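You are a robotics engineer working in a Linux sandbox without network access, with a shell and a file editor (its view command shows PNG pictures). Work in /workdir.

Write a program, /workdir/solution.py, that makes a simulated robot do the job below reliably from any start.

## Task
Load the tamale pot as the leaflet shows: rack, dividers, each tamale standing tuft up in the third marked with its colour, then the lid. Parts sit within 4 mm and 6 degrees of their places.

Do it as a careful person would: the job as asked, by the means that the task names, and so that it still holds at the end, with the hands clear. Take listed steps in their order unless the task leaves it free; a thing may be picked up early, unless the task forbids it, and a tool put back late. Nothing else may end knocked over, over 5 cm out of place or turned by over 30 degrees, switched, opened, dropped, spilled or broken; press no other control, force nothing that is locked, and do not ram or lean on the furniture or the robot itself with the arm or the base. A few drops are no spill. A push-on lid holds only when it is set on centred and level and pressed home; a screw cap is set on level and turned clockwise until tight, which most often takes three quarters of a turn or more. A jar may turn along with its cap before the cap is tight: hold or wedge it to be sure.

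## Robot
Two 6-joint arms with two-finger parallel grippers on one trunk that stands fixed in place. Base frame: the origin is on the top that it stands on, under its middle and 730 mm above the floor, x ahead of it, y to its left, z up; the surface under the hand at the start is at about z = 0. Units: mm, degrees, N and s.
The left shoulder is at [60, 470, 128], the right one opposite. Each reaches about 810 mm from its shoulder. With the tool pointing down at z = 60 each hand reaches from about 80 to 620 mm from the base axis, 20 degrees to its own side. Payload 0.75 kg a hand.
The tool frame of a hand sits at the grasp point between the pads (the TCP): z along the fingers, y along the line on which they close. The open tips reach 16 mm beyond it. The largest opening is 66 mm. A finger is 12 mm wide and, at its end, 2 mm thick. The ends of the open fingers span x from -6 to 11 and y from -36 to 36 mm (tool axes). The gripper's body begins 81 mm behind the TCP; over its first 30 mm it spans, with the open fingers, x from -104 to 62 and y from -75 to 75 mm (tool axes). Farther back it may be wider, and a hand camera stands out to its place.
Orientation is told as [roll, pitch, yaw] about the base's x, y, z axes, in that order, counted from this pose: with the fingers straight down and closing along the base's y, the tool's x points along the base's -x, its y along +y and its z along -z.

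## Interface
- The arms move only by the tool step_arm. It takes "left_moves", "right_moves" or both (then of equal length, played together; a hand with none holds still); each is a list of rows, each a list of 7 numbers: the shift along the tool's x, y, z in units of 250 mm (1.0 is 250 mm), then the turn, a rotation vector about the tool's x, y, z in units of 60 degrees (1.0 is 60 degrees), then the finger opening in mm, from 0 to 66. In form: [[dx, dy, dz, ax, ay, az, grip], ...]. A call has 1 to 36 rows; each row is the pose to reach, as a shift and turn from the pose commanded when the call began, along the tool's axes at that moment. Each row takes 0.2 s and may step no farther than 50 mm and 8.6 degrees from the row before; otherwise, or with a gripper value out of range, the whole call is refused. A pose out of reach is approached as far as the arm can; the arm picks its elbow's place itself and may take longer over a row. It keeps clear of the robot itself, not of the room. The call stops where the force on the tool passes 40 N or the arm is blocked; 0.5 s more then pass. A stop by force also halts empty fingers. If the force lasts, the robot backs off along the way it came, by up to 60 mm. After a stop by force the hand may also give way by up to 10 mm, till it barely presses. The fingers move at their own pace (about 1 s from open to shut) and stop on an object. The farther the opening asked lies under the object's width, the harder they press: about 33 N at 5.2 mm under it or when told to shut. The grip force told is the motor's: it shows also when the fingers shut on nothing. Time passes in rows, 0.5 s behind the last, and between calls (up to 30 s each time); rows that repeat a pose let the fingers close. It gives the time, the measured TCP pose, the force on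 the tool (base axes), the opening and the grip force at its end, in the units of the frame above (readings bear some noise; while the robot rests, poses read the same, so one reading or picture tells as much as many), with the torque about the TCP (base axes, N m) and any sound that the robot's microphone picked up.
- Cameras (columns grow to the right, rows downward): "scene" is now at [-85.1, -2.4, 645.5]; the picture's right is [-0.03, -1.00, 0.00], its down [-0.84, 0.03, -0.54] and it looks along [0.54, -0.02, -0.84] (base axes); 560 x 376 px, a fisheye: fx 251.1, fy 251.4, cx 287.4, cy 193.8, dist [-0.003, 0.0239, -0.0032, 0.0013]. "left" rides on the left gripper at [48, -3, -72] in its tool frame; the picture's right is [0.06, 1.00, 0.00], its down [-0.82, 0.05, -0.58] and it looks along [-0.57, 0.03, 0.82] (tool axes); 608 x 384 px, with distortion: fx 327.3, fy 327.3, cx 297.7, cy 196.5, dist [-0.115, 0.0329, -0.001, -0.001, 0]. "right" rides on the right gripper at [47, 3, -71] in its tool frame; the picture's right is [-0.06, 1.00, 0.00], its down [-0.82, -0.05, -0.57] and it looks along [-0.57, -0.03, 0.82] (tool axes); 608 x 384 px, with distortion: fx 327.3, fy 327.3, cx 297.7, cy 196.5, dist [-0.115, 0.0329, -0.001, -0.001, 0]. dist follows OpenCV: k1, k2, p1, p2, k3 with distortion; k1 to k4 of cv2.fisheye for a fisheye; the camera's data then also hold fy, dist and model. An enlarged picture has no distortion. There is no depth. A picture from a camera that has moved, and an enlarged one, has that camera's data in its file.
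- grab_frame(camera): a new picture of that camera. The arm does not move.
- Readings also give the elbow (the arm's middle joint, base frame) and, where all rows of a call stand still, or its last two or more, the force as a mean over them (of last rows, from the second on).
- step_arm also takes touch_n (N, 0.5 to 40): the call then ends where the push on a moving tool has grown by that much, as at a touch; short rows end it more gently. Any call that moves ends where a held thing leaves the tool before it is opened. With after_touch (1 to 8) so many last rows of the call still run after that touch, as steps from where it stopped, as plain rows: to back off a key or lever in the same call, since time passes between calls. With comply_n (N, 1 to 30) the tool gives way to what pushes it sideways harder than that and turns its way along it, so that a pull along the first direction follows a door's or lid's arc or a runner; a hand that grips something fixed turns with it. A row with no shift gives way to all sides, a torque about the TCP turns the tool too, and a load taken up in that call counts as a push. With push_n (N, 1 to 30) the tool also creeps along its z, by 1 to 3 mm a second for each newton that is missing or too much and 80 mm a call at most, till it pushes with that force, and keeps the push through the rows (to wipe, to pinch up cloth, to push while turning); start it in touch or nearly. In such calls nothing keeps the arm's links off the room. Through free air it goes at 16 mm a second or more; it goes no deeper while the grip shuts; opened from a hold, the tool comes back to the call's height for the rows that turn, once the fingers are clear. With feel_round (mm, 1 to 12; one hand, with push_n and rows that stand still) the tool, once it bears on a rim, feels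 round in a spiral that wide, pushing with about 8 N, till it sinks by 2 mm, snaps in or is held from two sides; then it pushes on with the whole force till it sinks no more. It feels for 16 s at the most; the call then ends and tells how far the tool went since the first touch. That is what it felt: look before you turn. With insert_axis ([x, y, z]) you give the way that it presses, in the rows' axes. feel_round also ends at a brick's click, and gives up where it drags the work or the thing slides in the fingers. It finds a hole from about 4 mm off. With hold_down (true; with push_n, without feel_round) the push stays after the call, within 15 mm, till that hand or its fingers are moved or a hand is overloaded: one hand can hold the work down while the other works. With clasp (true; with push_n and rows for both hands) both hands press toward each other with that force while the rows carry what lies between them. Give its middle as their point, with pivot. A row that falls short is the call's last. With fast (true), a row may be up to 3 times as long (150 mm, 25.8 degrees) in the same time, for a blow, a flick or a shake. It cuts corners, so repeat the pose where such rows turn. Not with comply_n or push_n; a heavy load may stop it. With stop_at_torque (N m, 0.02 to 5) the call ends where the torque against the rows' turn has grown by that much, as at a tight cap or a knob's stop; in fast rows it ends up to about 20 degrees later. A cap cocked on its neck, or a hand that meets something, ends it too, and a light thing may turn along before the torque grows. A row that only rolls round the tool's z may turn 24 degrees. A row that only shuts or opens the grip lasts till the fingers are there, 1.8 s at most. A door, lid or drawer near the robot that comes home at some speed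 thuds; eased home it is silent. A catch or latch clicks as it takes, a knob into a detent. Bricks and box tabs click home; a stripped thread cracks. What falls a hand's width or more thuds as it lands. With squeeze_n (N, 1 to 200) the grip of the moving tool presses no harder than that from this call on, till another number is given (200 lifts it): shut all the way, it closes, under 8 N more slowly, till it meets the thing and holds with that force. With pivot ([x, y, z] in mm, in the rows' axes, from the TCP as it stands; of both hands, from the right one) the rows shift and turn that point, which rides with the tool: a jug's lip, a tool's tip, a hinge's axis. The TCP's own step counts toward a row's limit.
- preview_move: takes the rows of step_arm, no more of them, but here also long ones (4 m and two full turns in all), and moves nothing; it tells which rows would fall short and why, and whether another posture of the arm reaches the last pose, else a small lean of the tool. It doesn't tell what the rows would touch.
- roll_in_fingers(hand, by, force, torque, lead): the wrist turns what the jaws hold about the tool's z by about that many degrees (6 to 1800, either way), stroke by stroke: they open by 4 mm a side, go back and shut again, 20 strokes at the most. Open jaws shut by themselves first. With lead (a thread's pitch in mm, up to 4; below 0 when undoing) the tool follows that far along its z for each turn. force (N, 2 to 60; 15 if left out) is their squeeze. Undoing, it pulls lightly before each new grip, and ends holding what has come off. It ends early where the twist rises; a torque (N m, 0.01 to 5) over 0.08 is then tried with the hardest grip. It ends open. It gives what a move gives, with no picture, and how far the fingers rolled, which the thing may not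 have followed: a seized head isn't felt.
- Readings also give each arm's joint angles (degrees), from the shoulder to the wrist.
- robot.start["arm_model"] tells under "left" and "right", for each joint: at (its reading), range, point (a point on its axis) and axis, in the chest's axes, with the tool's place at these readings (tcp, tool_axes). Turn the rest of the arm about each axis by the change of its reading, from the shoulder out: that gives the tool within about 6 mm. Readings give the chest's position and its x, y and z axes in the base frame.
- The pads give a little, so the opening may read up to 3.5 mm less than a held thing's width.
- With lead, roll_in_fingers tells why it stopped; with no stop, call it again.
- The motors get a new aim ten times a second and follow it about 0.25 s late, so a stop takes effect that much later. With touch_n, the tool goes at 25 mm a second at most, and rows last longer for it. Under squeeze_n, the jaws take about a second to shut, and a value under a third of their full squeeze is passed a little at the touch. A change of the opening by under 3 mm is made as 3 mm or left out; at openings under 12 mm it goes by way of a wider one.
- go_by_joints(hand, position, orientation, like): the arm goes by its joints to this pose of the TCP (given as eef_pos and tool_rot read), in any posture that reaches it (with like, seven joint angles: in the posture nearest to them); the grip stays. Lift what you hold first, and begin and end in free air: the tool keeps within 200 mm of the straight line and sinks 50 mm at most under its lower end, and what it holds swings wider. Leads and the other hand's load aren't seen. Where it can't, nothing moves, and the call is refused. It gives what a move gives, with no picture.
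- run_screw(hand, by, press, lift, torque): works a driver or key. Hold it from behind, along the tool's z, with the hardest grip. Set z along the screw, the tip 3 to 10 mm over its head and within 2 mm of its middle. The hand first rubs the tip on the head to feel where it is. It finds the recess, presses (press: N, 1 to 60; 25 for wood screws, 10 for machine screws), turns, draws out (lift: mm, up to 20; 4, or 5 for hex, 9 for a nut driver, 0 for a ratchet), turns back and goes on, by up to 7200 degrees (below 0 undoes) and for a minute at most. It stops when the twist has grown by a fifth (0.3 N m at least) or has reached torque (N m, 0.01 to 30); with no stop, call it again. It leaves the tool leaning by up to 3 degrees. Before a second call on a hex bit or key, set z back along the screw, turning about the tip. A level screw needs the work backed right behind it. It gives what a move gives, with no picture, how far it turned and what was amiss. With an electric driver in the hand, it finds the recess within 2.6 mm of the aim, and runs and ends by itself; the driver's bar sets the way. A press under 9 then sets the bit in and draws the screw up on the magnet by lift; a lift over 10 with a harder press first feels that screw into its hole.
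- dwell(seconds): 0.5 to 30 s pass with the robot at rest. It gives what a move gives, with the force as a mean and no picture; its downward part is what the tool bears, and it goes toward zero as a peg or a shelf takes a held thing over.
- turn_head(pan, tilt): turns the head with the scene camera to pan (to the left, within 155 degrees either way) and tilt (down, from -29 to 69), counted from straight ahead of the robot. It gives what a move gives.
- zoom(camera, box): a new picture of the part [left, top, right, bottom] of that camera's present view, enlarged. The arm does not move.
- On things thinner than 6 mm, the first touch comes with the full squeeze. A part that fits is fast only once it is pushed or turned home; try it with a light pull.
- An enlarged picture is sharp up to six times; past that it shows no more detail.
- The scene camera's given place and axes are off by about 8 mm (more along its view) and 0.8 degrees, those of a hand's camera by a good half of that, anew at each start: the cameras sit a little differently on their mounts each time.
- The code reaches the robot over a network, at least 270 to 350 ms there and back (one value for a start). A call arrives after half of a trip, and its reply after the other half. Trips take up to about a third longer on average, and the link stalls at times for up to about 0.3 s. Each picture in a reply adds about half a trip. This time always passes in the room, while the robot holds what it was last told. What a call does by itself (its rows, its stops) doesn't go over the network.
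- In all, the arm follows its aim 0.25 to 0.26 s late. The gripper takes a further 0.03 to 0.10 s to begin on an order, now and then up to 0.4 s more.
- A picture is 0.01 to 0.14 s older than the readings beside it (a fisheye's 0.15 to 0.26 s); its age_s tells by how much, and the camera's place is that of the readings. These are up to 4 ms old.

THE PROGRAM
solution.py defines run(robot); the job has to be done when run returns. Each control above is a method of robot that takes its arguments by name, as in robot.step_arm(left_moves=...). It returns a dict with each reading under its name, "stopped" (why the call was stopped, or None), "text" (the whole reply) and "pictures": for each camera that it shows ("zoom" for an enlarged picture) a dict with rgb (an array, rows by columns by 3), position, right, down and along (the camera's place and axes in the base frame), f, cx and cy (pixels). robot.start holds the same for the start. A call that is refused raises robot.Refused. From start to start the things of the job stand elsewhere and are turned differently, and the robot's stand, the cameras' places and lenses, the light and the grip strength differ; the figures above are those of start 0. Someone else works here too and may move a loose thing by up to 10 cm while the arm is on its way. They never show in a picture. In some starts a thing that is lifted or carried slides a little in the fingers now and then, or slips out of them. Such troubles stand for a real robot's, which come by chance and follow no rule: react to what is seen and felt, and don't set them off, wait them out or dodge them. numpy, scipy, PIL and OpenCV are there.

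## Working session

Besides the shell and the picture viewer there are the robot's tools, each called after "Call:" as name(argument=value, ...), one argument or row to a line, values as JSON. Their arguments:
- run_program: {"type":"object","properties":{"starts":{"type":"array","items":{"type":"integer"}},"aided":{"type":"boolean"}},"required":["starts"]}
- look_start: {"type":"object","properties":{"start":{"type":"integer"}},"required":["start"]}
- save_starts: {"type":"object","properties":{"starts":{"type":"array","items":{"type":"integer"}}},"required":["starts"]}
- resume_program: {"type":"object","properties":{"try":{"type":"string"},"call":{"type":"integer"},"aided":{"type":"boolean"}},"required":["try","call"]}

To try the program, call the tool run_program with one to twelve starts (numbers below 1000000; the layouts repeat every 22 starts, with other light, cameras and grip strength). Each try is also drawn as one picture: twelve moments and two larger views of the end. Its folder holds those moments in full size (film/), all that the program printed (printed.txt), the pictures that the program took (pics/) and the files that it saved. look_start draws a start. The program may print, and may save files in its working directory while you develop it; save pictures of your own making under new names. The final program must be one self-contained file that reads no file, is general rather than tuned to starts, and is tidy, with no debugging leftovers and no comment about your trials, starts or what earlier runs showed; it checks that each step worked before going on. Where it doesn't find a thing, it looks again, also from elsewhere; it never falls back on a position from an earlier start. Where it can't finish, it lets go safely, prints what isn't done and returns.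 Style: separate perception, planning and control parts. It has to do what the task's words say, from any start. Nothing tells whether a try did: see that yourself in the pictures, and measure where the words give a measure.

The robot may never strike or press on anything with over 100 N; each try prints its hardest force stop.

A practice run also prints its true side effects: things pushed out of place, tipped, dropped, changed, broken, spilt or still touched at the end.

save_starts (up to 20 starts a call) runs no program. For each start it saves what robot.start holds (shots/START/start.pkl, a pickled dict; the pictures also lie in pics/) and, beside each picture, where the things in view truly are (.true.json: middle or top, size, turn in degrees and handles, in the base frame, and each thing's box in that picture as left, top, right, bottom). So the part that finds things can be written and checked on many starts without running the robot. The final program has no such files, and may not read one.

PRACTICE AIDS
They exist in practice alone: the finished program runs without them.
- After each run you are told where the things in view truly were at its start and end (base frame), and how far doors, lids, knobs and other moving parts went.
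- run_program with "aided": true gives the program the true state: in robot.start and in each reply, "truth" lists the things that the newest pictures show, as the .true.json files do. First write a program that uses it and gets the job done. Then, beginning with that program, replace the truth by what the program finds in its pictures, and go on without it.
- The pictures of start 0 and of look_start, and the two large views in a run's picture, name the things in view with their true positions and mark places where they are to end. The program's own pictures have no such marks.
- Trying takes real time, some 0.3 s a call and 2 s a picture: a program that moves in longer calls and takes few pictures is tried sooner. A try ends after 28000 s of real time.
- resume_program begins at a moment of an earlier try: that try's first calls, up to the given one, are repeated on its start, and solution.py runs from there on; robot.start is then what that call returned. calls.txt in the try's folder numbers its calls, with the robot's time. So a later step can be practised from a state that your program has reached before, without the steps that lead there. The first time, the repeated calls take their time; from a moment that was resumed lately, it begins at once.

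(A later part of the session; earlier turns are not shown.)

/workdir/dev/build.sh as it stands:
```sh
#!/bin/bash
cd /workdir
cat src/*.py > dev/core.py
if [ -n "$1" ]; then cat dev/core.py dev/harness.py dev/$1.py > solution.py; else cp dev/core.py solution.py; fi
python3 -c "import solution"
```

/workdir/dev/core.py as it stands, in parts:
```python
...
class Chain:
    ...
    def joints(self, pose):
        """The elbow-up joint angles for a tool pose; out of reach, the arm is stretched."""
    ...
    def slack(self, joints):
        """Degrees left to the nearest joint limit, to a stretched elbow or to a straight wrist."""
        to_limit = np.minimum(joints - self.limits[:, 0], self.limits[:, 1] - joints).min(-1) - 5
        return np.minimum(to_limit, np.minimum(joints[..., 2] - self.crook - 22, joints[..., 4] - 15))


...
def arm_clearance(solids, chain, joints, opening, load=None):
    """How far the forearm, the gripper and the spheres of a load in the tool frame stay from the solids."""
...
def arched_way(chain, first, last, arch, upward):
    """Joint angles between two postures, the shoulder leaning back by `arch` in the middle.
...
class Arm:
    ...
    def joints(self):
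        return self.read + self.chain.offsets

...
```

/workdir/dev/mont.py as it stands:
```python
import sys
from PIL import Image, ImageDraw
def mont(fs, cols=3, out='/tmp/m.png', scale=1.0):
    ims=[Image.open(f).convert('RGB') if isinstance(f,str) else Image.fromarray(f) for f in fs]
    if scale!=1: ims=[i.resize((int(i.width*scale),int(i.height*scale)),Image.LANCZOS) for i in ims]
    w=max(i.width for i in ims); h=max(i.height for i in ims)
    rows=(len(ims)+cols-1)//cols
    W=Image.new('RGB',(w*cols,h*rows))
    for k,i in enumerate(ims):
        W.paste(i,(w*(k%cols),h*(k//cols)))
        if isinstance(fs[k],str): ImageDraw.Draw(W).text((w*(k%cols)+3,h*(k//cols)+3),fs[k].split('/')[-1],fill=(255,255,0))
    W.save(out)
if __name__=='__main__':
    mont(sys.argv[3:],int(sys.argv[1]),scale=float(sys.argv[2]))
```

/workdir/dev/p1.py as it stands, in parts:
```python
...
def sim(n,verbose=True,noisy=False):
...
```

```bash
cd /workdir; cat src/20_view.py src/22_pot.py
```

```text
# ======================================================================================
# Perception: pictures, and fitting a model to them
# ======================================================================================

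# Ranges of hue and of saturation, each as: begins, is full from, is full to, ends.
DYES = {"pink": ((-40, -30, -4, 3), (0.3, 0.45, 0.85, 1.1)),
        "red": ((-4, 2, 14, 20), (0.5, 0.68, 1.0, 1.1)),
        "green": ((70, 82, 135, 150), (0.25, 0.45, 1.0, 1.1))}
HUSKS = {"pink": ((2, 10, 25, 31), (0.12, 0.25, 0.6, 0.72)),
         "red": ((16, 21, 30, 35), (0.5, 0.62, 0.9, 1.1)),
         "green": ((42, 49, 75, 90), (0.25, 0.42, 0.85, 1.1))}
STRAW = ((26, 33, 56, 66), (0.15, 0.25, 0.65, 0.8))
WOOD = ((20, 27, 46, 54), (0.2, 0.32, 0.75, 0.9))


def told_pose(picture):
    axes = np.column_stack([picture["right"], picture["down"], picture["along"]])
    return make_pose(Rotation.from_matrix(axes).as_matrix(), picture["position"])


class View:
    """A picture with its lens and the pose of its camera (x right, y down, z ahead)."""

    def __init__(self, camera, picture):
        self.camera, self.pose, self.told = camera, told_pose(picture), told_pose(picture)
        self.rgb = picture["rgb"].astype(np.float32)
        self.size = np.array(self.rgb.shape[1::-1])
        self.focal = np.array([picture["f"], picture.get("fy", picture["f"])])
        self.centre = np.array([picture["cx"], picture["cy"]])
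        self.lens, self.dist = picture.get("model"), picture.get("dist")
        self.hidden, self.screens = np.zeros(self.rgb.shape[:2], np.uint8), []

    def hide(self, points):
        """Leave out what lies behind the outline of some points."""
        outline = cv2.convexHull(self.project(points).round().astype(np.int32))
        cv2.fillConvexPoly(self.hidden, outline, 1)
        cv2.polylines(self.hidden, [outline], True, 1, 9)

    @cached_property
    def hsv(self):
        return np.moveaxis(cv2.cvtColor(smooth(self.rgb, 0.7) + 1, cv2.COLOR_RGB2HSV), -1, 0)

    @cached_property
    def log(self):
        return np.log(smooth(self.rgb, 0.6) + 12)

    @cached_property
    def dyes(self):
        """For each colour, how well every pixel fits a pot mark or a tamale's band."""
        return {colour: self.tinted(*DYES[colour]) for colour in COLOURS}

    @cached_property
    def straw(self):
        return self.tinted(*STRAW)

    def tinted(self, hues, saturations):
        """How well every pixel fits a range of hues and one of saturations, both with soft ends."""
        hue, saturation, value = self.hsv
        middle = (hues[0] + hues[-1]) / 2
        fit = np.interp(wrap(hue - middle) + middle, hues, [0, 1, 1, 0]) * np.interp(saturation, saturations, [0, 1, 1, 0])
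        return (fit * ramp(value, 10, 22)).astype(np.float32)

    def project(self, points):
        """Pixels of points in the base frame; far off the picture for what lies behind the camera."""
        x, y, z = np.moveaxis((points - place_of(self.pose)) @ self.pose[:3, :3], -1, 0)
        if self.lens == "fisheye":
            r = np.hypot(x, y) + 1e-9
            angle = np.arctan2(r, z)
            scale = angle * np.polyval([*self.dist[::-1], 1], angle ** 2) / r
            x, y = x * scale, y * scale
        else:
            x, y = x / np.maximum(z, 1e-3), y / np.maximum(z, 1e-3)
            if self.lens is not None:
                k1, k2, p1, p2, k3 = self.dist
                r2 = np.minimum(x * x + y * y, 4.0)
                scale = np.polyval([k3, k2, k1, 1], r2)
                x, y = (x * scale + 2 * p1 * x * y + p2 * (r2 + 2 * x * x),
                        y * scale + 2 * p2 * x * y + p1 * (r2 + 2 * y * y))
        return np.clip(np.stack([x, y], -1) * self.focal + self.centre, -1e4, 1e4)

    def shows(self, pixels, border=1):
        return ((pixels >= border) & (pixels <= self.size - 1 - border)).all(-1) & (sample(self.hidden, pixels) == 0)

    def sees(self, points):
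        """Whether points lie in the picture and none of the screening solids stands before them."""
        seen = self.shows(self.project(points), 3)
        if self.screens and seen.any():
            steps = np.arange(2.0, min(norm(points - place_of(self.pose)).min(), 130.0), 3.0)
            rays = points[seen, None] + steps[:, None] * self.towards(points[seen])[:, None]
            seen[seen] = clearance(self.screens, rays, np.zeros(len(steps)), 1.0) >= 1.0
        return seen

    def towards(self, points):
        return unit(place_of(self.pose) - points)

    def scale(self, point):
        """Pixels to the millimetre at a point."""
        across = unit(np.cross(self.towards(point), self.pose[:3, 1]))
        return norm(self.project(point + across) - self.project(point))


def sample(image, pixels, outside=0.0):
    """Interpolated values of an image at an array of pixel positions."""
    flat = pixels.reshape(-1, 2).astype(np.float32)
    padded = np.resize(flat, (-(-max(len(flat), 1) // 1024), 1024, 2))
    values = cv2.remap(image, padded, None, cv2.INTER_LINEAR, borderValue=(outside,) * 4)
    return values.reshape(-1, *image.shape[2:])[:len(flat)].reshape(pixels.shape[:-1] + image.shape[2:])


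def smooth(image, sigma):
    return cv2.GaussianBlur(image, (0, 0), sigma)


def ramp(value, low, high):
    return np.clip((value - low) / (high - low), 0, 1)


def evidence(view, image, poses, points):
    """For each pose, the mean of an image at the model's points."""
    return sample(image, view.project(apply(poses, points))).mean(-1)


def ranked(found, least):
    """Of pairs of a score and a pose, the poses that reach a least score, the best first."""
    return [pose for score, pose in sorted(found, key=lambda entry: -entry[0]) if score > least]


class Plan:
    """A square in the xy plane of a frame, cut into cells, onto which pictures are laid for searching."""

    def __init__(self, frame, half, cell):
        self.frame, self.cell = frame, cell
        self.axis = cell * np.arange(-int(half / cell), int(half / cell) + 1)
        self.points = apply(frame, grid(self.axis, self.axis, [0])).reshape(len(self.axis), -1, 3)

    def lay(self, view, image, height=0.0):
        return sample(image, view.project(self.points + height * self.frame[:3, 2]))

    def gather(self, layer, offsets):
        """For each cell, the mean of a layer at the given offsets from it."""
        steps = np.round(offsets[:, :2] / self.cell).astype(int)
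        half = np.abs(steps).max()
        kernel = np.zeros((2 * half + 1,) * 2, np.float32)
        np.add.at(kernel, tuple((steps + half).T), 1 / len(steps))
        return cv2.filter2D(layer.astype(np.float32), -1, kernel, borderType=cv2.BORDER_CONSTANT)

    def best(self, score, radius):
        """The highest score within a radius of the middle, and the frame shifted to that cell."""
        score = np.where(np.hypot(self.axis[:, None], self.axis) <= radius, score, -np.inf)
        i, j = np.unravel_index(score.argmax(), score.shape)
        return score[i, j], self.frame @ shift(self.axis[i], self.axis[j], 0)


@dataclass
class Matches:
    """Model points, the pixels where they were seen, and the directions in which that was measured."""
    view: View
    points: np.ndarray
    pixels: np.ndarray
    normals: np.ndarray
    sought: int

    def only(self, keep):
        return Matches(self.view, self.points[keep], self.pixels[keep], self.normals[keep], self.sought)

    def misses(self, pose):
        return ((self.view.project(apply(pose, self.points)) - self.pixels) * self.normals).sum(-1)


def match_edges(view, pose, image, points, along, outward, reach, least, signed=True, twin=None):
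    """Look across a model's edges for the place where the image falls off outwards.

    `along` and `outward` are directions at the points, `reach` is in pixels and `least` is the
    smallest slope that counts. Unless `signed`, a rise counts like a fall. `twin` is the way to a
    second edge that runs close beside a straight one.
    """
    pixels, ahead, beyond = (view.project(apply(pose, points + d)) for d in (0, 0.3 * along, 0.3 * outward))
    normals = unit(ahead - pixels)[:, ::-1] * [1, -1]
    normals *= np.sign(((beyond - pixels) * normals).sum(-1))[:, None]
    steps = np.arange(-reach - 1, reach + 1.1, 0.5)
    profile = sample(image, pixels[:, None] + steps[:, None] * normals[:, None])
    slope = -ndimage.gaussian_filter1d(profile, 2.0, axis=1, order=1, mode="nearest") * 2
    if not signed:
        slope = norm(slope) if slope.ndim == 3 else np.abs(slope)
    if twin is not None:
        apart = ((view.project(apply(pose, points + twin)) - pixels) * normals).sum(-1).mean()
        slope = slope + 0.8 * ndimage.shift(slope, (0, -2 * apart), order=1, mode="nearest")
    at = (slope * (1 - 0.4 * (steps / steps[-1]) ** 2))[:, 1:-1].argmax(1) + 1
    before, top, after = (slope[np.arange(len(at)), at + k] for k in (-1, 0, 1))
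    bend = np.minimum(before - 2 * top + after, -1e-6)
    offset = steps[at] + 0.25 * (before - after) / bend
    found = pixels + offset[:, None] * normals
    seen = view.sees(apply(pose, points))
    keep = (top > least) & (np.abs(offset - steps[at]) < 1) & view.shows(found, 3) & seen
    return Matches(view, points, found, normals, seen.sum()).only(keep)


@dataclass
class Fit:
    """A fitted pose, how many matches support it, and their share of all that were sought."""
    pose: np.ndarray
    information: np.ndarray
    support: int = 0
    share: float = 0.0


def fit_pose(views, match, guess, spread, about, rough):
    """Fit a pose to pictures; `match(view, pose, reach)` gives a list of Matches.

    `spread` tells how far the guess may be off along its own axes and in turns about the model's
    point `about`. The search for matches begins `rough` mm wide and narrows down.
    """
    prior = np.diag(1 / np.array(spread, float) ** 2)
    before, after = guess @ shift(about), shift(-np.array(about))
    scales = [view.scale(place_of(before)) for view in views]
    step = np.zeros(6)
    for width in rough * np.array([1.0, 0.8, 0.55, 0.35, 0.2, 0.1]):
        reaches = [max(width * scale, 3.0) for scale in scales]
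        found = [(m, reach) for view, reach in zip(views, reaches) for m in match(view, before @ from_step(step) @ after, reach)]
        sought, found = sum(m.sought for m, _ in found), [(m, reach) for m, reach in found if len(m.points)]
        if not found:
            return Fit(guess, prior)
        widths = np.concatenate([np.full(len(m.points), reach) for m, reach in found])
        for narrowing in (1.0, 0.5, 0.3, 0.2):
            poses = before @ from_step(step + 0.01 * np.eye(7, 6, -1)) @ after
            misses = np.concatenate([m.misses(poses) for m, _ in found], axis=1)
            misses, slopes, tolerance = misses[0], (misses[1:] - misses[0]) / 0.01, narrowing * widths
            weighted = slopes / (1 + (misses / tolerance) ** 2) ** 1.5 / tolerance ** 2
            information = weighted @ slopes.T + prior
            step = step - np.linalg.solve(information, weighted @ misses + prior @ step)
    support = int((np.abs(misses) < 0.5 * widths).sum())
    return Fit(before @ from_step(step) @ after, information, support, support / sought)


# ======================================================================================
# Perception: the pot, and the calibration of cameras and arms on it
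# ======================================================================================

def dye_signal(view, colour):
    """An image that falls off at the edges of a mark or a band."""
    weights = {"pink": (0.5, -1.0, 0.5), "red": (0.7, -1.2, 0.3), "green": (-0.9, 1.0, -0.1)}[colour]
    return view.rgb @ np.float32(weights)


def find_pot(view, near, radius, yaws, orders):
    """Search for the three marks. Gives the pot's rough pose and the angle of each colour's third."""
    plan = Plan(shift(near[0], near[1], BOARD_TOP), radius + POT_OUTER, 3.0)
    layers = {colour: smooth(plan.lay(view, dye, MARK_LEVEL), 1.0) for colour, dye in view.dyes.items()}
    best = (1.3, None, None)
    for yaw, thirds in itertools.product(yaws, orders):
        arcs = [plan.gather(layers[colour], polar(POT_INNER, yaw + angle + np.linspace(-22, 22, 23)))
                for colour, angle in thirds.items()]
        score, pose = plan.best(np.sqrt(np.maximum(arcs, 0)).sum(0), radius)
        if score > best[0]:
            best = (score, pose @ turn("z", yaw), thirds)
    return best[1:]


def mark_outline(middle, radius, half, low, high):
    """Points round a mark, with the directions along its edge and out of it."""
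    across, heights = middle + np.linspace(-half + 1.5, half - 1.5, int(half)), np.linspace(low + 2, high - 2, 11)
    parts = []
    for height, sign in ((low, -1), (high, 1)):
        parts.append((polar(radius, across, height), polar(1.0, across + 90), np.tile(sign * UP, (len(across), 1))))
    for sign in (-1, 1):
        angles = np.full(len(heights), middle + sign * half)
        parts.append((polar(radius, angles, heights), np.tile(UP, (len(heights), 1)), polar(sign, angles + 90)))
    return [np.concatenate(part) for part in zip(*parts)]


def past_pot(points, eye):
    """Whether the pot's wall leaves points in view of an eye above its rim; all in the pot's frame."""
    share = np.clip((POT_HEIGHT - points[..., 2:]) / np.maximum(eye[2] - points[..., 2:], 1.0), 0, 1)
    start, way = points[..., :2], (share * (eye - points))[..., :2]
    nearest = start + way * np.clip(-(start * way).sum(-1) / (norm(way) ** 2 + 1e-6), 0, 1)[..., None]
    return (norm(nearest) > POT_OUTER) | ((norm(start) < POT_OUTER) & (norm(start + way) < POT_INNER - 1)) | (share[..., 0] == 0)


def fit_pot(views, guess, thirds, spread, rough):
    """The pot's pose from the edges of its marks."""

    def match(view, pose, reach):
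        eye = place_of(inv(pose) @ view.pose)
        for (colour, middle), size in itertools.product(thirds.items(), (MARK_INSIDE, MARK_OUTSIDE)):
            points, along, outward = mark_outline(middle, *size)
            facing = (unit(points * [1, 1, 0]) * unit(eye - points)).sum(-1)
            seen = (facing < -0.25) & past_pot(points, eye) if size is MARK_INSIDE else facing > 0.25
            m = match_edges(view, pose, dye_signal(view, colour), points[seen], along[seen], outward[seen], reach, 1.5)
            yield m.only(sample(view.dyes[colour], m.pixels - 3 * m.normals) > 0.4)

    return fit_pose(views, match, guess, spread, (0, 0, MARK_LEVEL), rough)


class Calibration:
    """Errors of the arms' readings and of the cameras' mounts, solved from sightings of the pot."""

    # How large the errors usually are. For an arm: its camera's mount, its joints, its shoulder's place.
    ARM_SPREAD = [3.5, 3.5, 6.5, 0.3, 0.3, 0.3, 1.0, 0.6, 0.6, 3, 2, 3, 3.5, 3.5, 1.5]
    SPREADS = {"scene": [5, 5, 9, 0.5, 0.5, 0.5], "left": ARM_SPREAD, "right": ARM_SPREAD,
               "pot": [30, 30, 0.3, 0.01, 0.01, 10]}
    NOISE = np.diag([0.2, 0.2, 0.2, 0.06, 0.06, 0.06]) ** 2

    def __init__(self, chains, mounts):
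        self.chains, self.mounts = chains, mounts
        self.errors = {name: np.zeros(len(spread)) for name, spread in self.SPREADS.items()}
        self.first_pot, self.sightings = np.eye(4), []

    @property
    def pot(self):
        return self.first_pot @ from_step(self.errors["pot"])

    def mount(self, hand):
        return self.mounts[hand] @ from_step(self.errors[hand][:6])

    def true_chain(self, hand):
        return self.chains[hand].corrected(self.errors[hand][6:12], self.errors[hand][12:])

    def camera_pose(self, camera, told):
        if camera == "scene":
            return told @ from_step(self.errors[camera])
        read, chain = self.chains[camera].joints(told @ inv(self.mounts[camera])), self.true_chain(camera)
        return chain.pose(read + chain.offsets) @ self.mount(camera)

    def add(self, view, fit):
        weight = np.linalg.cholesky(inv(2 * inv(fit.information) + self.NOISE)).T
        self.sightings.append((view.camera, view.told, shift(0, 0, -MARK_LEVEL) @ inv(fit.pose) @ view.pose, weight))
        self.solve()

    def misfits(self):
        marks, misfits = self.pot @ shift(0, 0, MARK_LEVEL), []
        for camera, group in itertools.groupby(self.sightings, key=lambda sighting: sighting[0]):
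            _, told, seen, weight = map(np.array, zip(*group))
            misfits.append((weight @ to_step(seen @ inv(self.camera_pose(camera, told)) @ marks)[..., None])[..., 0])
        return np.concatenate(misfits)

    def solve(self):
        spreads = np.concatenate(list(self.SPREADS.values()))
        cuts = np.cumsum([len(spread) for spread in self.SPREADS.values()])[:-1]

        def residuals(scaled):
            self.errors = dict(zip(self.SPREADS, np.split(scaled * spreads, cuts)))
            misfits = self.misfits()
            return np.concatenate([(misfits / (1 + (norm(misfits)[:, None] / 5) ** 2) ** 0.25).ravel(), scaled])

        start = np.concatenate(list(self.errors.values())) / spreads
        residuals(least_squares(residuals, start, method="lm", ftol=1e-4).x)
```

```bash
cd /workdir; cat src/24_tamale.py src/26_parts.py
```

```text
# ======================================================================================
# Perception: the board and the tamales
# ======================================================================================

def find_board(view, pot):
    """The board's pose, with x along its short side, from the edges of the wood under the pot."""
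    wood, half = smooth(view.tinted(*WOOD), 0.8), np.array(BOARD_SIZE) / 2
    sides = [(turn("z", angle), half[k % 2], half[1 - k % 2]) for k, angle in enumerate((0, 90, 180, 270))]
    points = np.concatenate([apply(side, grid([out], np.linspace(-run + 10, run - 10, 40), [0])) for side, out, run in sides])
    outward = np.repeat([side[:3, 0] for side, _, _ in sides], 40, axis=0)
    plan = Plan(shift(place_of(pot)), 600, 6.0)
    layer, found = plan.lay(view, wood), []
    for yaw in np.arange(-90, 90, 3):
        inner, outer = (plan.gather(layer, apply(turn("z", yaw), points + 12 * sign * outward)) for sign in (-1, 1))
        found.append((*plan.best(inner - outer, 200), yaw))
    _, place, yaw = max(found, key=lambda entry: entry[0])
    return fit_pose([view], lambda view, pose, reach: [
        match_edges(view, pose, wood, points, np.cross(UP, outward), outward, reach, 0.05)],
        place @ turn("z", yaw), [10, 10, 0.01, 0.01, 0.01, 3], (0, 0, 0), 15).pose


def beyond_board(board, places):
    """How far places lie outside the board's outline; negative on the board."""
    return (np.abs(apply(inv(board), places)[..., :2]) - np.array(BOARD_SIZE) / 2).max(-1)


def beyond_table(places):
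    """How far places lie outside that part of the table which the arms reach."""
    return (np.abs(places[..., :2] - np.mean(TABLE, 1)) - np.ptp(TABLE, axis=1) / 2).max(-1)


def ground(board, places):
    return BOARD_TOP * (beyond_board(board, places) < 0)


def widened(image):
    return smooth(cv2.dilate(image, np.ones((3, 3))), 0.8)


def facing(view, poses):
    """Poses of a round thing, turned about its axis so that x points towards the camera."""
    axis = poses[..., :3, 2]
    side = unit(np.cross(axis, place_of(view.pose) - place_of(poses)))
    return make_pose(np.stack([np.cross(side, axis), side, axis], -1), place_of(poses))


def tamale_radius(height):
    return np.interp(height, *TAMALE_PROFILE.T)


def tamale_rings(heights, half, count):
    height, angle = grid(heights, np.linspace(-half, half, count)).T
    return polar(tamale_radius(height), angle, height)


def tamale_score(view, poses, dye, husk, pot):
    """How well two bands and the husk between them show where these poses would have them."""
    poses, eye = facing(view, poses), place_of(inv(pot) @ view.pose)

    def shown(image, points):
        points = apply(poses, points)
        pixels = view.project(points)
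        seen = view.shows(pixels) & past_pot(apply(inv(pot), points), eye)
        return (sample(image, pixels) * seen).sum(-1) / np.maximum(seen.sum(-1), 0.7 * seen.shape[-1])

    waist, neck = (shown(dye, polar(radius, np.linspace(-75, 75, 9), (low + high) / 2)) for low, high, radius in TAMALE_BANDS)
    from_side = ramp((view.towards(place_of(poses)) * poses[..., :3, 0]).sum(-1), 0.3, 0.55)
    stray = from_side * shown(dye, tamale_rings([24, 53, 94], 55, 4))
    return np.cbrt(waist * (0.1 + 0.9 * neck) * shown(husk, tamale_rings([50, 58, 66], 55, 4))) * np.maximum(1 - 2 * stray, 0)


def resting_poses(board, places):
    """Tamales that stand, or lie in any direction, with their lower band over the given places."""
    band = np.mean(TAMALE_BANDS[0][:2])
    lying = turn("z", np.arange(0, 360, 12)) @ shift(-band, 0, TAMALE_RADIUS) @ turn("y", 90)
    floors = shift(places[:, 0], places[:, 1], ground(board, places))
    return (floors[:, None] @ np.concatenate([[np.eye(4)], lying])).reshape(-1, 4, 4)


def silhouette(view, pose, profile, heights):
    """Points on both outlines of a round thing, with the directions along and out of them."""
    eye = place_of(inv(pose) @ view.pose)
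    radius = np.interp(heights, *profile.T)
    flare = (np.interp(heights + 1, *profile.T) - np.interp(heights - 1, *profile.T)) / 2
    cosine = (radius + flare * (eye[2] - heights)) / max(norm(eye[:2]), 1.0)
    heights, radius, flare, cosine = (np.tile(a[np.abs(cosine) < 0.85], 2) for a in (heights, radius, flare, cosine))
    angle = bearing(eye) + np.degrees(np.arccos(cosine)) * np.repeat([-1, 1], len(cosine) // 2)
    points, outward = polar(radius, angle, heights), unit(polar(1.0, angle, -flare))
    return points, unit(np.cross(outward, eye - points)), outward


def fit_tamale(views, guess, spread, rough, colour):
    """A tamale's pose from its outline and the edges of its bands."""

    def match(view, pose, reach):
        eye = place_of(inv(pose) @ view.pose)
        signal = dye_signal(view, colour) / (view.rgb.mean(-1) + 20)
        for (low, high, radius), sign in itertools.product(TAMALE_BANDS, (-1, 1)):
            angles = bearing(eye) + np.linspace(-65, 65, int(0.7 * radius))
            m = match_edges(view, pose, signal, polar(radius, angles, high if sign > 0 else low), polar(1.0, angles + 90),
                            np.tile(sign * UP, (len(angles), 1)), reach, 0.015)
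            yield m.only(sample(view.dyes[colour], m.pixels - 2 * m.normals) > 0.25)
        if unit(eye - TAMALE_HEIGHT * UP)[2] > 0.3:
            angles, blur = np.arange(0, 360, 20.0), 1.5 * view.scale(apply(pose, TAMALE_HEIGHT * UP))
            m = match_edges(view, pose, smooth(view.rgb @ np.float32([0.7, 0.7, -0.8]), blur), polar(TUFT_TOP[0], angles, TUFT_TOP[1]),
                            polar(1.0, angles + 90), polar(1.0, angles), reach + blur, 4 / (blur + 1))
            yield m.only(sample(view.straw, m.pixels - 2 * blur * m.normals) > 0.4)
        heights = np.r_[8:34:3, 45:75:2.5, 85:98:3]
        yield match_edges(view, pose, view.log, *silhouette(view, pose, TAMALE_PROFILE, heights), reach, 0.04, False)

    return fit_pose(views, match, guess, spread, (0, 0, 50), rough)


def resting_spread(pose):
    return [6, 6, 0.6, 0.3, 0.3, 0.1] if tilt_of(pose) < 45 else [0.6, 6, 6, 8, 1.5, 0.1]


def best_tamales(views, colour, poses, pot, spread, known, most):
    """Of many poses, those that the pictures bear out best, apart from the tamales already known."""
    dyes = [widened(view.dyes[colour]) for view in views]
    husks = [view.tinted(*HUSKS[colour]) for view in views]
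    found, fresh, heights = [], known, np.arange(0, TAMALE_HEIGHT, 3)
    while len(found) < most:
        for pose in fresh:
            poses = poses[norm(apply(poses, [[0, 0, 40]]) - apply(pose, [0, 0, 40]))[:, 0] > 30]
            for view, dye in zip(views, dyes):
                for pixel, radius in zip(view.project(apply(pose, polar(0.0, 0, heights))), tamale_radius(heights) + 3):
                    cv2.circle(dye, pixel.round().astype(int), int(radius * view.scale(place_of(pose))), 0, -1)
        scores = np.array([tamale_score(view, poses, dye, husk, pot) for view, dye, husk in zip(views, dyes, husks)])
        keep = scores.max(0) > 0.5
        if not keep.any():
            break
        poses, scores = poses[keep], scores[:, keep]
        index = (np.maximum(scores - 0.25, 0) ** 2).sum(0).argmax()
        witnesses = [views[k] for k in np.argsort(-scores[:, index])[:2] if scores[k, index] > 0.5]
        fresh = [fit_tamale(witnesses, poses[index], spread(poses[index]), 4, colour).pose]
        found += fresh
    return found


def find_tamales(views, colour, pot, board, known, most):
    """The poses of further tamales of one colour that rest on the board or the table."""
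    plan, poses = Plan(shift(300, 0, 33), 700, 3.0), []
    allowed = (norm((plan.points - place_of(pot))[..., :2]) > POT_OUTER + 12) & (beyond_table(plan.points) < 0)
    band = polar(TAMALE_BANDS[0][2], np.array([-50, 0, 50]), np.mean(TAMALE_BANDS[0][:2]))
    for view in views:
        dye, husk = widened(view.dyes[colour]), view.tinted(*HUSKS[colour])
        likely = plan.lay(view, dye * (cv2.dilate(husk, np.ones((13, 13))) > 0.5)) > 0.5
        some = resting_poses(board, plan.points[ndimage.maximum_filter(likely, 19) & allowed])
        some = some[evidence(view, dye, facing(view, some), band) > 0.25]
        poses.append(some[tamale_score(view, some, dye, husk, pot) > 0.5])
    return best_tamales(views, colour, np.concatenate(poses), pot, resting_spread, known, most)


# ======================================================================================
# Perception: the rack, the dividers and the lid
# ======================================================================================

HOLES = np.concatenate([polar(radius, third + 60 + HOLE_SPAN / count * (np.arange(count) - (count - 1) / 2), HOLE_LEVEL)
                        for third in THIRDS for radius, count in HOLE_RINGS])


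def greyness(view):
    red, _, blue = np.moveaxis(view.log, -1, 0)
    return ramp(view.hsv[1], 0.42, 0.3) * ramp(red - blue, -0.14, -0.06) * ramp(view.hsv[2], 35, 60)


def hole_layer(view, plan):
    """How much darker than its surroundings each cell of the rack's deck is."""
    bright = plan.lay(view, view.log[..., 1].copy(), HOLE_LEVEL)
    disc = cv2.getStructuringElement(cv2.MORPH_ELLIPSE, (2 * int(4.5 / plan.cell) + 1,) * 2)
    dark = np.minimum(cv2.morphologyEx(bright, cv2.MORPH_BLACKHAT, disc), 0.5)
    return smooth(dark, 1.4 / plan.cell) - smooth(dark, 3.5 / plan.cell)


def find_rack(view, guess, radius, yaws):
    """Search for the rack's pattern of holes, in the plane of its deck. Gives a score and a rough pose."""
    plan = Plan(guess, radius + RACK_RADIUS, 1.0)
    layer = smooth(hole_layer(view, plan), 1.0)
    found = [(*plan.best(plan.gather(layer, apply(turn("z", yaw), HOLES)), radius), yaw) for yaw in yaws]
    score, pose, yaw = max(found, key=lambda entry: entry[0])
    return score, pose @ turn("z", yaw)


def fit_rack(views, guess, spread, rough):
    """The rack's pose from the middles of its holes."""

    def match(view, pose, reach):
        plan = Plan(pose, RACK_RADIUS, 0.5)
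        layer, radius = hole_layer(view, plan), min(reach / view.scale(place_of(pose)) + 0.5, 6.0)
        offsets = grid(*[np.arange(-6, 6.1, 0.25)] * 2, [0])
        near = HOLES[:, None] + offsets[norm(offsets) <= radius]
        values = sample(layer, (near[..., 1::-1] - plan.axis[0]) / plan.cell)
        found = near[np.arange(len(HOLES)), values.argmax(1)]
        keep = (values.max(1) > 0.05) & (norm(found - HOLES) < radius - 0.3)
        pixels = view.project(apply(pose, found))
        seen = view.shows(pixels, 6) & view.sees(apply(pose, HOLES + 4 * UP))
        return [Matches(view, HOLES, pixels, np.tile(way, (len(HOLES), 1)), seen.sum()).only(keep & seen) for way in np.eye(2)]

    return fit_pose(views, match, guess, spread, (0, 0, RACK_DECK), rough)


def find_lid(view, guess, radius):
    """Search for a grey disc with a dark knob. Gives a score and a rough pose."""
    plan, angles = Plan(guess, radius + LID_RADIUS, 2.0), np.arange(0, 360, 6)
    grey, bright = greyness(view), view.log[..., 1].copy()
    disc = np.mean([plan.gather(plan.lay(view, grey, z), polar(r, angles)) for r, z in ((45, 17), (65, 13), (85, 10))], 0)
    knob = plan.lay(view, bright, (KNOB_LOW + LID_HEIGHT) / 2)
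    around = plan.gather(knob, polar(34.0, angles)) - plan.gather(knob, polar(*grid([4, 8, 12], angles).T))
    return plan.best(disc * ramp(around, 0.2, 1.2), radius)


def fit_lid(views, guess, spread, rough):
    """The lid's pose from its rim and the outline of its knob."""

    def match(view, pose, reach):
        near = bearing(place_of(inv(pose) @ view.pose))
        for (radius, height), angles, image in (
                (LID_RIM, np.arange(0, 360, 5.0), view.log),
                (KNOB_TOP, near + np.arange(110, 251, 10.0), -view.log[..., 1]),
                (KNOB_FOOT, near + np.r_[-90:-39:10.0, 40:91:10.0], -view.log[..., 1])):
            yield match_edges(view, pose, image, polar(radius, angles, height), polar(1.0, angles + 90),
                              polar(1.0, angles), reach, 0.04, image.ndim == 2)

    return fit_pose(views, match, guess, spread, (0, 0, KNOB_LOW), rough)


def divider_edges(lowest):
    """The top, the two ends and the foot of a divider: points, the direction along, the direction out."""
    half, ahead = DIVIDER_LENGTH / 2, np.array([1.0, 0, 0])
    across, heights = np.linspace(-half + 5, half - 5, 18), np.linspace(lowest + 6, DIVIDER_HEIGHT - 5, 18)
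    return [(grid(across, [0], [DIVIDER_HEIGHT]), ahead, UP), (grid([-half], [0], heights), UP, -ahead),
            (grid([half], [0], heights), UP, ahead), (grid(across, [0], [0]), ahead, -UP)]


def find_dividers(view, board, near, radius):
    """Dividers that stand upright along the board's short side, each as (score, rough pose)."""
    plan = Plan(upright([near[0], near[1], BOARD_TOP], yaw_of(board)), radius, 2.0)
    places = plan.points[beyond_board(board, plan.points) < -20]
    poses = upright(places[view.shows(view.project(places + DIVIDER_HEIGHT * UP))], yaw_of(board))
    slopes = np.concatenate([cv2.Sobel(smooth(view.log, 1.0), -1, *way, scale=1 / 8) for way in ((1, 0), (0, 1))], -1)
    scores = np.ones(len(poses))
    for points, along, _ in divider_edges(STAND_HEIGHT)[:3]:
        pixels = view.project(apply(poses, points))
        way = unit(pixels[:, -1] - pixels[:, 0])[:, None, None]
        down, right = sample(slopes[..., 3:].copy(), pixels), sample(slopes[..., :3].copy(), pixels)
        across, lengthwise = norm(down * way[..., 0] - right * way[..., 1]), norm(right * way[..., 0] + down * way[..., 1])
        scores = scores * ramp(across - 1.5 * lengthwise, 0.005, 0.05).mean(-1)
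        poses, scores = poses[scores > 0.1], scores[scores > 0.1]
    face = grid(np.linspace(-34, 34, 8), [0], np.linspace(30, 90, 7))
    scores, found = np.cbrt(scores) * (0.6 + 0.4 * ramp(evidence(view, greyness(view), poses, face), 0.03, 0.2)), []
    while len(poses):
        found.append((scores.max(), poses[scores.argmax()]))
        apart = (np.abs(apply(inv(found[-1][1]), place_of(poses))[:, :2]) > (DIVIDER_LENGTH, 30)).any(-1)
        poses, scores = poses[apart], scores[apart]
    return found


def fit_divider(views, guess, spread, rough):
    """A divider's pose from its edges."""

    def match(view, pose, reach):
        eye = place_of(inv(pose) @ view.pose)
        for points, along, outward in divider_edges(0):
            through = np.array([0, DIVIDER_THICKNESS * np.sign(eye[1]), 0])
            if (eye - points[0]) @ outward > 0:
                yield match_edges(view, pose, view.log, points - through / 2, along, outward, reach, 0.03, False, through)
            elif abs(eye[1]) > 25:
                yield match_edges(view, pose, view.log, points + through / 2, along, outward, reach, 0.02, False)

    return fit_pose(views, match, guess, spread, (0, 0, DIVIDER_HEIGHT - 15), rough)


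def near_seat(view, kind, place):
    """Poses from which to seek a part that should be at a place in the pot but may sit askew."""
    yield place
    if kind == "rack":
        yield from ranked([find_rack(view, shift(0, 0, height) @ place, 20, np.arange(0, 120, 3))
                           for height in (0, RAIL_HEIGHT - RACK_DECK, POT_HEIGHT - RACK_DECK)], 0.03)
    elif kind == "lid":
        yield from ranked([find_lid(view, shift(0, 0, LID_SKIRT / 2) @ place, 90)], 0.5)
    elif kind == "divider":
        yield from shift(0, 0, np.arange(10, 91, 10)) @ place
    else:
        for radius, tilt in ((8, 0), (0, 10), (0, 20)):
            yield from place @ turn("z", np.arange(0, 360, 60)) @ shift(radius, 0, 0) @ turn("y", tilt)


# The least share and number of matches with which a part counts as seen.
SEEN = {"rack": (0.5, 20), "divider": (0.5, 12), "tamale": (0.38, 18), "lid": (0.5, 20)}


def fit_part(views, part, guesses, spread, rough, screens):
    """The pose near one of the guesses that the pictures bear out best, or None.

    `screens` are solids that may hide the part. A good fit from the first guess ends the search.
    """
    fit = {"rack": fit_rack, "divider": fit_divider, "lid": fit_lid, "tamale": partial(fit_tamale, colour=part.colour)}[part.kind]
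    (share, support), fits = SEEN[part.kind], []
    for view in views:
        view.screens = screens
    for guess in guesses:
        fits.append(fit(views, guess, spread, rough))
        if fits[0].share > share + 0.12 and fits[0].support >= support:
            break
    fits = [found for found in fits if found.share >= share and found.support >= support]
    return max(fits, key=lambda found: found.support * found.share).pose if fits else None
```

```bash
cd /workdir; export OMP_NUM_THREADS=1; dev/build.sh none; cd dev; cat lg.py | head -60; timeout 500 python3 p1.py v 22 35
```

```text
import sys, pickle, glob, time
sys.path.insert(0,'/workdir/dev')
from core import *
from mont import mont
np.set_printoptions(suppress=True, linewidth=200, precision=2)
RUNS=sorted(glob.glob('/workdir/runs/01[01]_start*'))
def load(d):
    L=pickle.load(open(d+'/log.pkl','rb'))
    for v in L['views']:
        v['pic']=dict(v['pic']); v['pic']['rgb']=cv2.imdecode(v['pic']['rgb'],1)
    return L
def setup(L):
    s=L['start']; hands=('left','right')
    chains={h:Chain(s['arm_model'][h],np.array(s['chest position'])) for h in hands}
    mounts={h:inv(read_pose(s,h))@told_pose(s['pictures'][h]) for h in hands}
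    return Calibration(chains,mounts)
def mk(cal,v):
    w=View(v["camera"],v["pic"]); w.pose=cal.camera_pose(v["camera"],w.told); return w
def dots(img,px,col=(255,255,0),k=1):
    for p in np.round(np.asarray(px).reshape(-1,2)*k+(k-1)/2).astype(int):
        if 0<=p[0]<img.shape[1] and 0<=p[1]<img.shape[0]: img[p[1],p[0]]=col
    return img
POT_TRUE=upright([332,-2,9],0)
def cals(): return pickle.load(open('/workdir/dev/cals.pkl','rb'))
def all_truth(L):
    T=[]
    for tr in [L['start'].get('truth')]+[v['truth'] for v in L['views']]:
        for t in tr or []:
            if not any(u['name']==t['name'] and norm(np.array(u['centre'])-t['centre'])<10 for u in T): T.append(t)
    return T
def tamale_truth(t):
    c=np.array(t['centre'],float)
    if t['tilt']<45: return shift(c-[0,0,50])
    a=t['yaw']+90; want=-90 if c[1]<-440 and c[0]<560 else (180 if c[0]<200 else 0)
    if abs(wrap(a-want))>90: a+=180
    return shift(c)@turn('z',a)@turn('y',90)@shift(0,0,-50)
22 rack         left  seat cost 3.4 lean  20 roll 0 op 56 [200. 234.   7.] 12.2 -> [332.  -2.  12.] 15.3 41 63/7 0.1 0.1
22 divider      right seat cost 4.3 lean  40 roll 0 op 26 [ 447. -310.    9.] 12.0 -> [379.  -2.  38.] 16.7 29 54 0.0 0.1
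22 divider      right seat cost 4.5 lean  40 roll 0 op 26 [ 447. -240.    9.] 12.0 -> [308.  39.  38.] 14.0 34 77 0.0 0.1
22 divider      right seat cost 3.3 lean   5 roll 0 op 26 [ 447. -170.    9.] 12.0 -> [308. -43.  38.] 16.5 61 29 0.0 0.1
22 pink tamale  right seat cost 6.1 lean  30 roll 0 op 45 [ 263. -248.    9.] 10.9 -> [279.  38.  38.] 2.8 34 54/7 0.2 0.1
22 red tamale   left  seat cost 5.9 lean  35 roll 0 op 45 [ 122. -119.    0.] 10.8 -> [393.  24.  38.] 2.8 24 34/8 0.2 0.1
22 green tamale right seat cost 6.1 lean  30 roll 0 op 45 [ 309. -312.    9.] 10.9 -> [393. -28.  38.] 2.8 31 13/40/7 0.8 0.1
22 pink tamale  right seat cost 7.7 lean   0 roll 0 op 45 [ 342. -242.    9.] 11.3 -> [279. -42.  38.] 0.6 38 39 0.6 0.1
22 pink tamale  right seat cost 4.2 lean  15 roll 0 op 45 [  61. -251.    0.] 11.2 -> [292.  -2.  38.] 7.7 36 51 0.2 0.1
22 red tamale   right seat cost 8.7 lean  30 roll 0 op 45 [477. -85.   9.] 10.9 -> [324.  64.  38.] -0.2 25 13/24 0.2 0.1
22 red tamale   right seat cost 5.6 lean  25 roll 0 op 45 [ 474. -378.    9.] 11.0 -> [352.  32.  38.] 3.5 23 42 0.1 0.1
22 green tamale right PULL cost 7.0 lean  50 roll 10 op 45 [ 126. -336.   20.] 7.4 -> [  80. -297.   20.] 11.4 70  0.4 0.1
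22 green tamale right stand cost 3.2 lean  45 roll 0 op 63 [  80. -297.   20.] 9.4 -> [210. 200.   9.] 30.0 6 NOWAY 1.3 0.6
22 green tamale left  seat cost 8.9 lean  30 roll 0 op 45 [210. 200.   9.] 10.9 -> [324. -68.  38.] -0.2 25 51 0.1 0.1
22 green tamale right stand cost 4.3 lean  45 roll 0 op 63 [ 312. -416.   19.] 8.4 -> [ 410. -480.    0.] 30.0 24/61 48 1.0 0.4
22 green tamale right seat cost 4.2 lean  15 roll 0 op 45 [ 410. -480.    0.] 11.2 -> [352. -36.  38.] 7.7 65 42 0.2 0.1
22 lid          left  seat cost 4.4 lean  15 roll 0 op 54 [485. 336.  10.] 3.6 -> [332.  -2. 144.] 30.0 31 44 0.1 0.1
22 done 17 moves 8s worst 8.9
35 rack         left  seat cost 3.2 lean  20 roll 0 op 56 [249. 213.   9.] 12.2 -> [332.  -2.  12.] 15.3 32 24/31/7 0.1 0.1
35 divider      right seat cost 4.3 lean  40 roll 0 op 26 [ 447. -310.    9.] 12.0 -> [379.  -2.  38.] 16.7 29 54 0.0 0.1
35 divider      right seat cost 4.5 lean  40 roll 0 op 26 [ 447. -240.    9.] 12.0 -> [308.  39.  38.] 14.0 33 77 0.0 0.1
35 divider      right seat cost 3.3 lean   5 roll 0 op 26 [ 447. -170.    9.] 12.0 -> [308. -43.  38.] 16.5 61 29 0.0 0.1
35 red tamale   left  seat cost 5.9 lean  35 roll 0 op 45 [178. -98.   9.] 10.8 -> [393.  24.  38.] 2.8 23 41/13 0.2 0.1
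35 pink tamale  right seat cost 6.1 lean  30 roll 0 op 45 [ 293. -319.    9.] 10.9 -> [279.  38.  38.] 2.8 35 13/41/7 0.2 0.1
35 green tamale right seat cost 6.1 lean  30 roll 0 op 45 [ 297. -235.    9.] 10.9 -> [393. -28.  38.] 2.8 32 51/7 0.3 0.1
35 pink tamale  left  seat cost 6.1 lean  30 roll 0 op 45 [87. 49.  0.] 10.9 -> [279. -42.  38.] 2.8 39 46/8 0.8 0.1
35 pink tamale  right seat cost 4.1 lean  15 roll 0 op 45 [ 432. -366.    9.] 11.2 -> [292.  -2.  38.] 7.7 30 38 0.1 0.1
35 green tamale right seat cost 7.7 lean   0 roll 0 op 45 [  79. -161.    0.] 11.3 -> [324. -68.  38.] 0.6 20 44 0.4 0.1
35 red tamale   right seat cost 8.7 lean  30 roll 0 op 45 [ 476. -114.    9.] 10.9 -> [324.  64.  38.] -0.2 34 40 0.1 0.1
35 red tamale   right lay cost 7.2 lean  90 roll 0 op 63 [ 543. -352.   19.] 9.0 -> [ 290. -330.   28.] 9.5 43 41 0.4 0.1
35 red tamale   right stand cost 4.6 lean  50 roll 0 op 63 [ 290. -330.   28.] 7.7 -> [ 210. -300.    9.] 30.0 83/13 NOWAY 0.9 0.2
35 red tamale   right seat cost 5.6 lean  25 roll 0 op 45 [ 210. -300.    9.] 11.0 -> [352.  32.  38.] 3.5 13/24 55 0.2 0.1
35 green tamale right lay cost 9.6 lean  90 roll 10 op 63 [ 230. -416.   19.] 3.4 -> [ 333. -255.   28.] 9.5 48 42 0.8 0.1
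35 green tamale right stand cost 6.2 lean  65 roll 0 op 63 [ 333. -255.   28.] 8.3 -> [ 290. -340.    9.] 30.0 70 31/58 0.9 0.1
35 green tamale right seat cost 4.1 lean  15 roll 0 op 45 [ 290. -340.    9.] 11.2 -> [352. -36.  38.] 7.7 84 47 0.2 0.1
35 lid          left  seat cost 4.4 lean  15 roll 0 op 54 [420. 290.  10.] 3.6 -> [332.  -2. 144.] 30.0 36 47 0.1 0.1
35 done 18 moves 7s worst 9.6
```

```bash
cd /workdir/dev; export OMP_NUM_THREADS=1; cat > t31.py <<'E'
import p1
from p1 import *
import core
old=p1.plan_way
def pw(solids,ch,q,goal,op,load=None,up=None):
    r=old(solids,ch,q,goal,op,load,up)
    if r is None:
        print('FROM',q,'TO',ch.joints(goal),'slack',ch.slack(q),ch.slack(ch.joints(goal)))
        r2=old(solids,ch,q,goal,op,load,None); print(' without upward',r2 and [len(l) for l in r2])
        for arch in (0,10,20,35):
            w=arched_way(ch,q,ch.joints(goal),arch,up); print(' arch',arch,'slack',ch.slack(w).min(),'step',np.abs(np.diff(w,axis=0)).max(),'gap',arm_clearance(solids,ch,w,op,load).min())
    return r
p1.plan_way=pw
for n in (22,35,39): sim(n,False,True)
E
timeout 500 python3 t31.py
```

```text
22 green tamale right PULL cost 7.0 lean  50 roll 10 op 45 [ 126. -336.   20.] 7.4 -> [  80. -297.   20.] 11.4 70  0.5 0.1
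FROM [134.07  -2.04 141.46 -31.37  77.46 -28.61] TO [ 81.83  46.16  54.67 -24.72  38.96  35.51] slack 32.142589194737724 19.072867429480723
 without upward None
 arch 0 slack 14.642929649725922 step 3.4825276349519916 gap -62.830230250548304
 arch 10 slack 19.072867429480738 step 2.6250863319649897 gap -69.79363523479856
 arch 20 slack 19.072867429480738 step 2.251316291771542 gap -65.3556800504257
 arch 35 slack 19.072867429480738 step 2.1962022010207676 gap -51.35347400245855
22 green tamale right stand cost 3.2 lean  45 roll 0 op 63 [  80. -297.   20.] 9.4 -> [210. 200.   9.] 30.0 6 NOWAY 1.3 1.2
22 done 17 moves 9s worst 8.9
35 red tamale   right lay cost 7.2 lean  90 roll 0 op 63 [ 543. -352.   19.] 9.0 -> [ 290. -330.   28.] 9.5 43 41 0.4 0.1
FROM [ 53.97  17.97 107.3  -22.22  88.97 151.3 ] TO [ 80.45   3.7  129.19 -35.77  85.79 -33.99] slack 19.866601322429915 35.20392346500941
 without upward [88]
 arch 0 slack -4.3381625812368725 step 4.631381704959409 gap 20.05868365479685
 arch 10 slack -13.388912278605403 step 4.6165029501137695 gap 23.84656844197822
 arch 20 slack -22.347299018282854 step 4.8037725843405 gap 27.100517806796724
 arch 35 slack -35.40503560946979 step 5.761648000254667 gap 30.0
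35 red tamale   right stand cost 4.6 lean  50 roll 0 op 63 [ 290. -330.   28.] 7.7 -> [ 210. -300.    9.] 30.0 83/13 NOWAY 0.9 0.3
35 green tamale right lay cost 9.6 lean  90 roll 10 op 63 [ 230. -416.   19.] 3.4 -> [ 333. -255.   28.] 9.5 48 42 0.6 0.1
35 done 18 moves 7s worst 9.6
FROM [ 39.82  46.8   39.99  30.83  76.18 -63.13] TO [ 61.9   22.19  60.05 -23.78  71.8   44.15] slack 6.753672555688972 26.812234568269666
 without upward None
 arch 0 slack 6.753672555688986 step 2.706546751684196 gap -15.214009544304337
 arch 10 slack 6.753672555688986 step 1.986496330112118 gap -4.74910675406629
 arch 20 slack 6.753672555688986 step 1.8216085205700523 gap -4.068627897856786
 arch 35 slack 6.753672555688986 step 1.7807925141939052 gap -4.364773840497961
39 red tamale   left  seat cost 8.6 lean  35 roll 0 op 45 [470.   0.   9.] 2.6 -> [393.  24.  38.] 2.8 23 NOWAY 0.5 0.2
39 red tamale   right PULL cost 6.2 lean  50 roll 0 op 45 [ 214. -416.   19.] 8.6 -> [ 244. -468.   19.] 10.4 61  0.6 0.0
39 done 17 moves 8s worst 8.7
```

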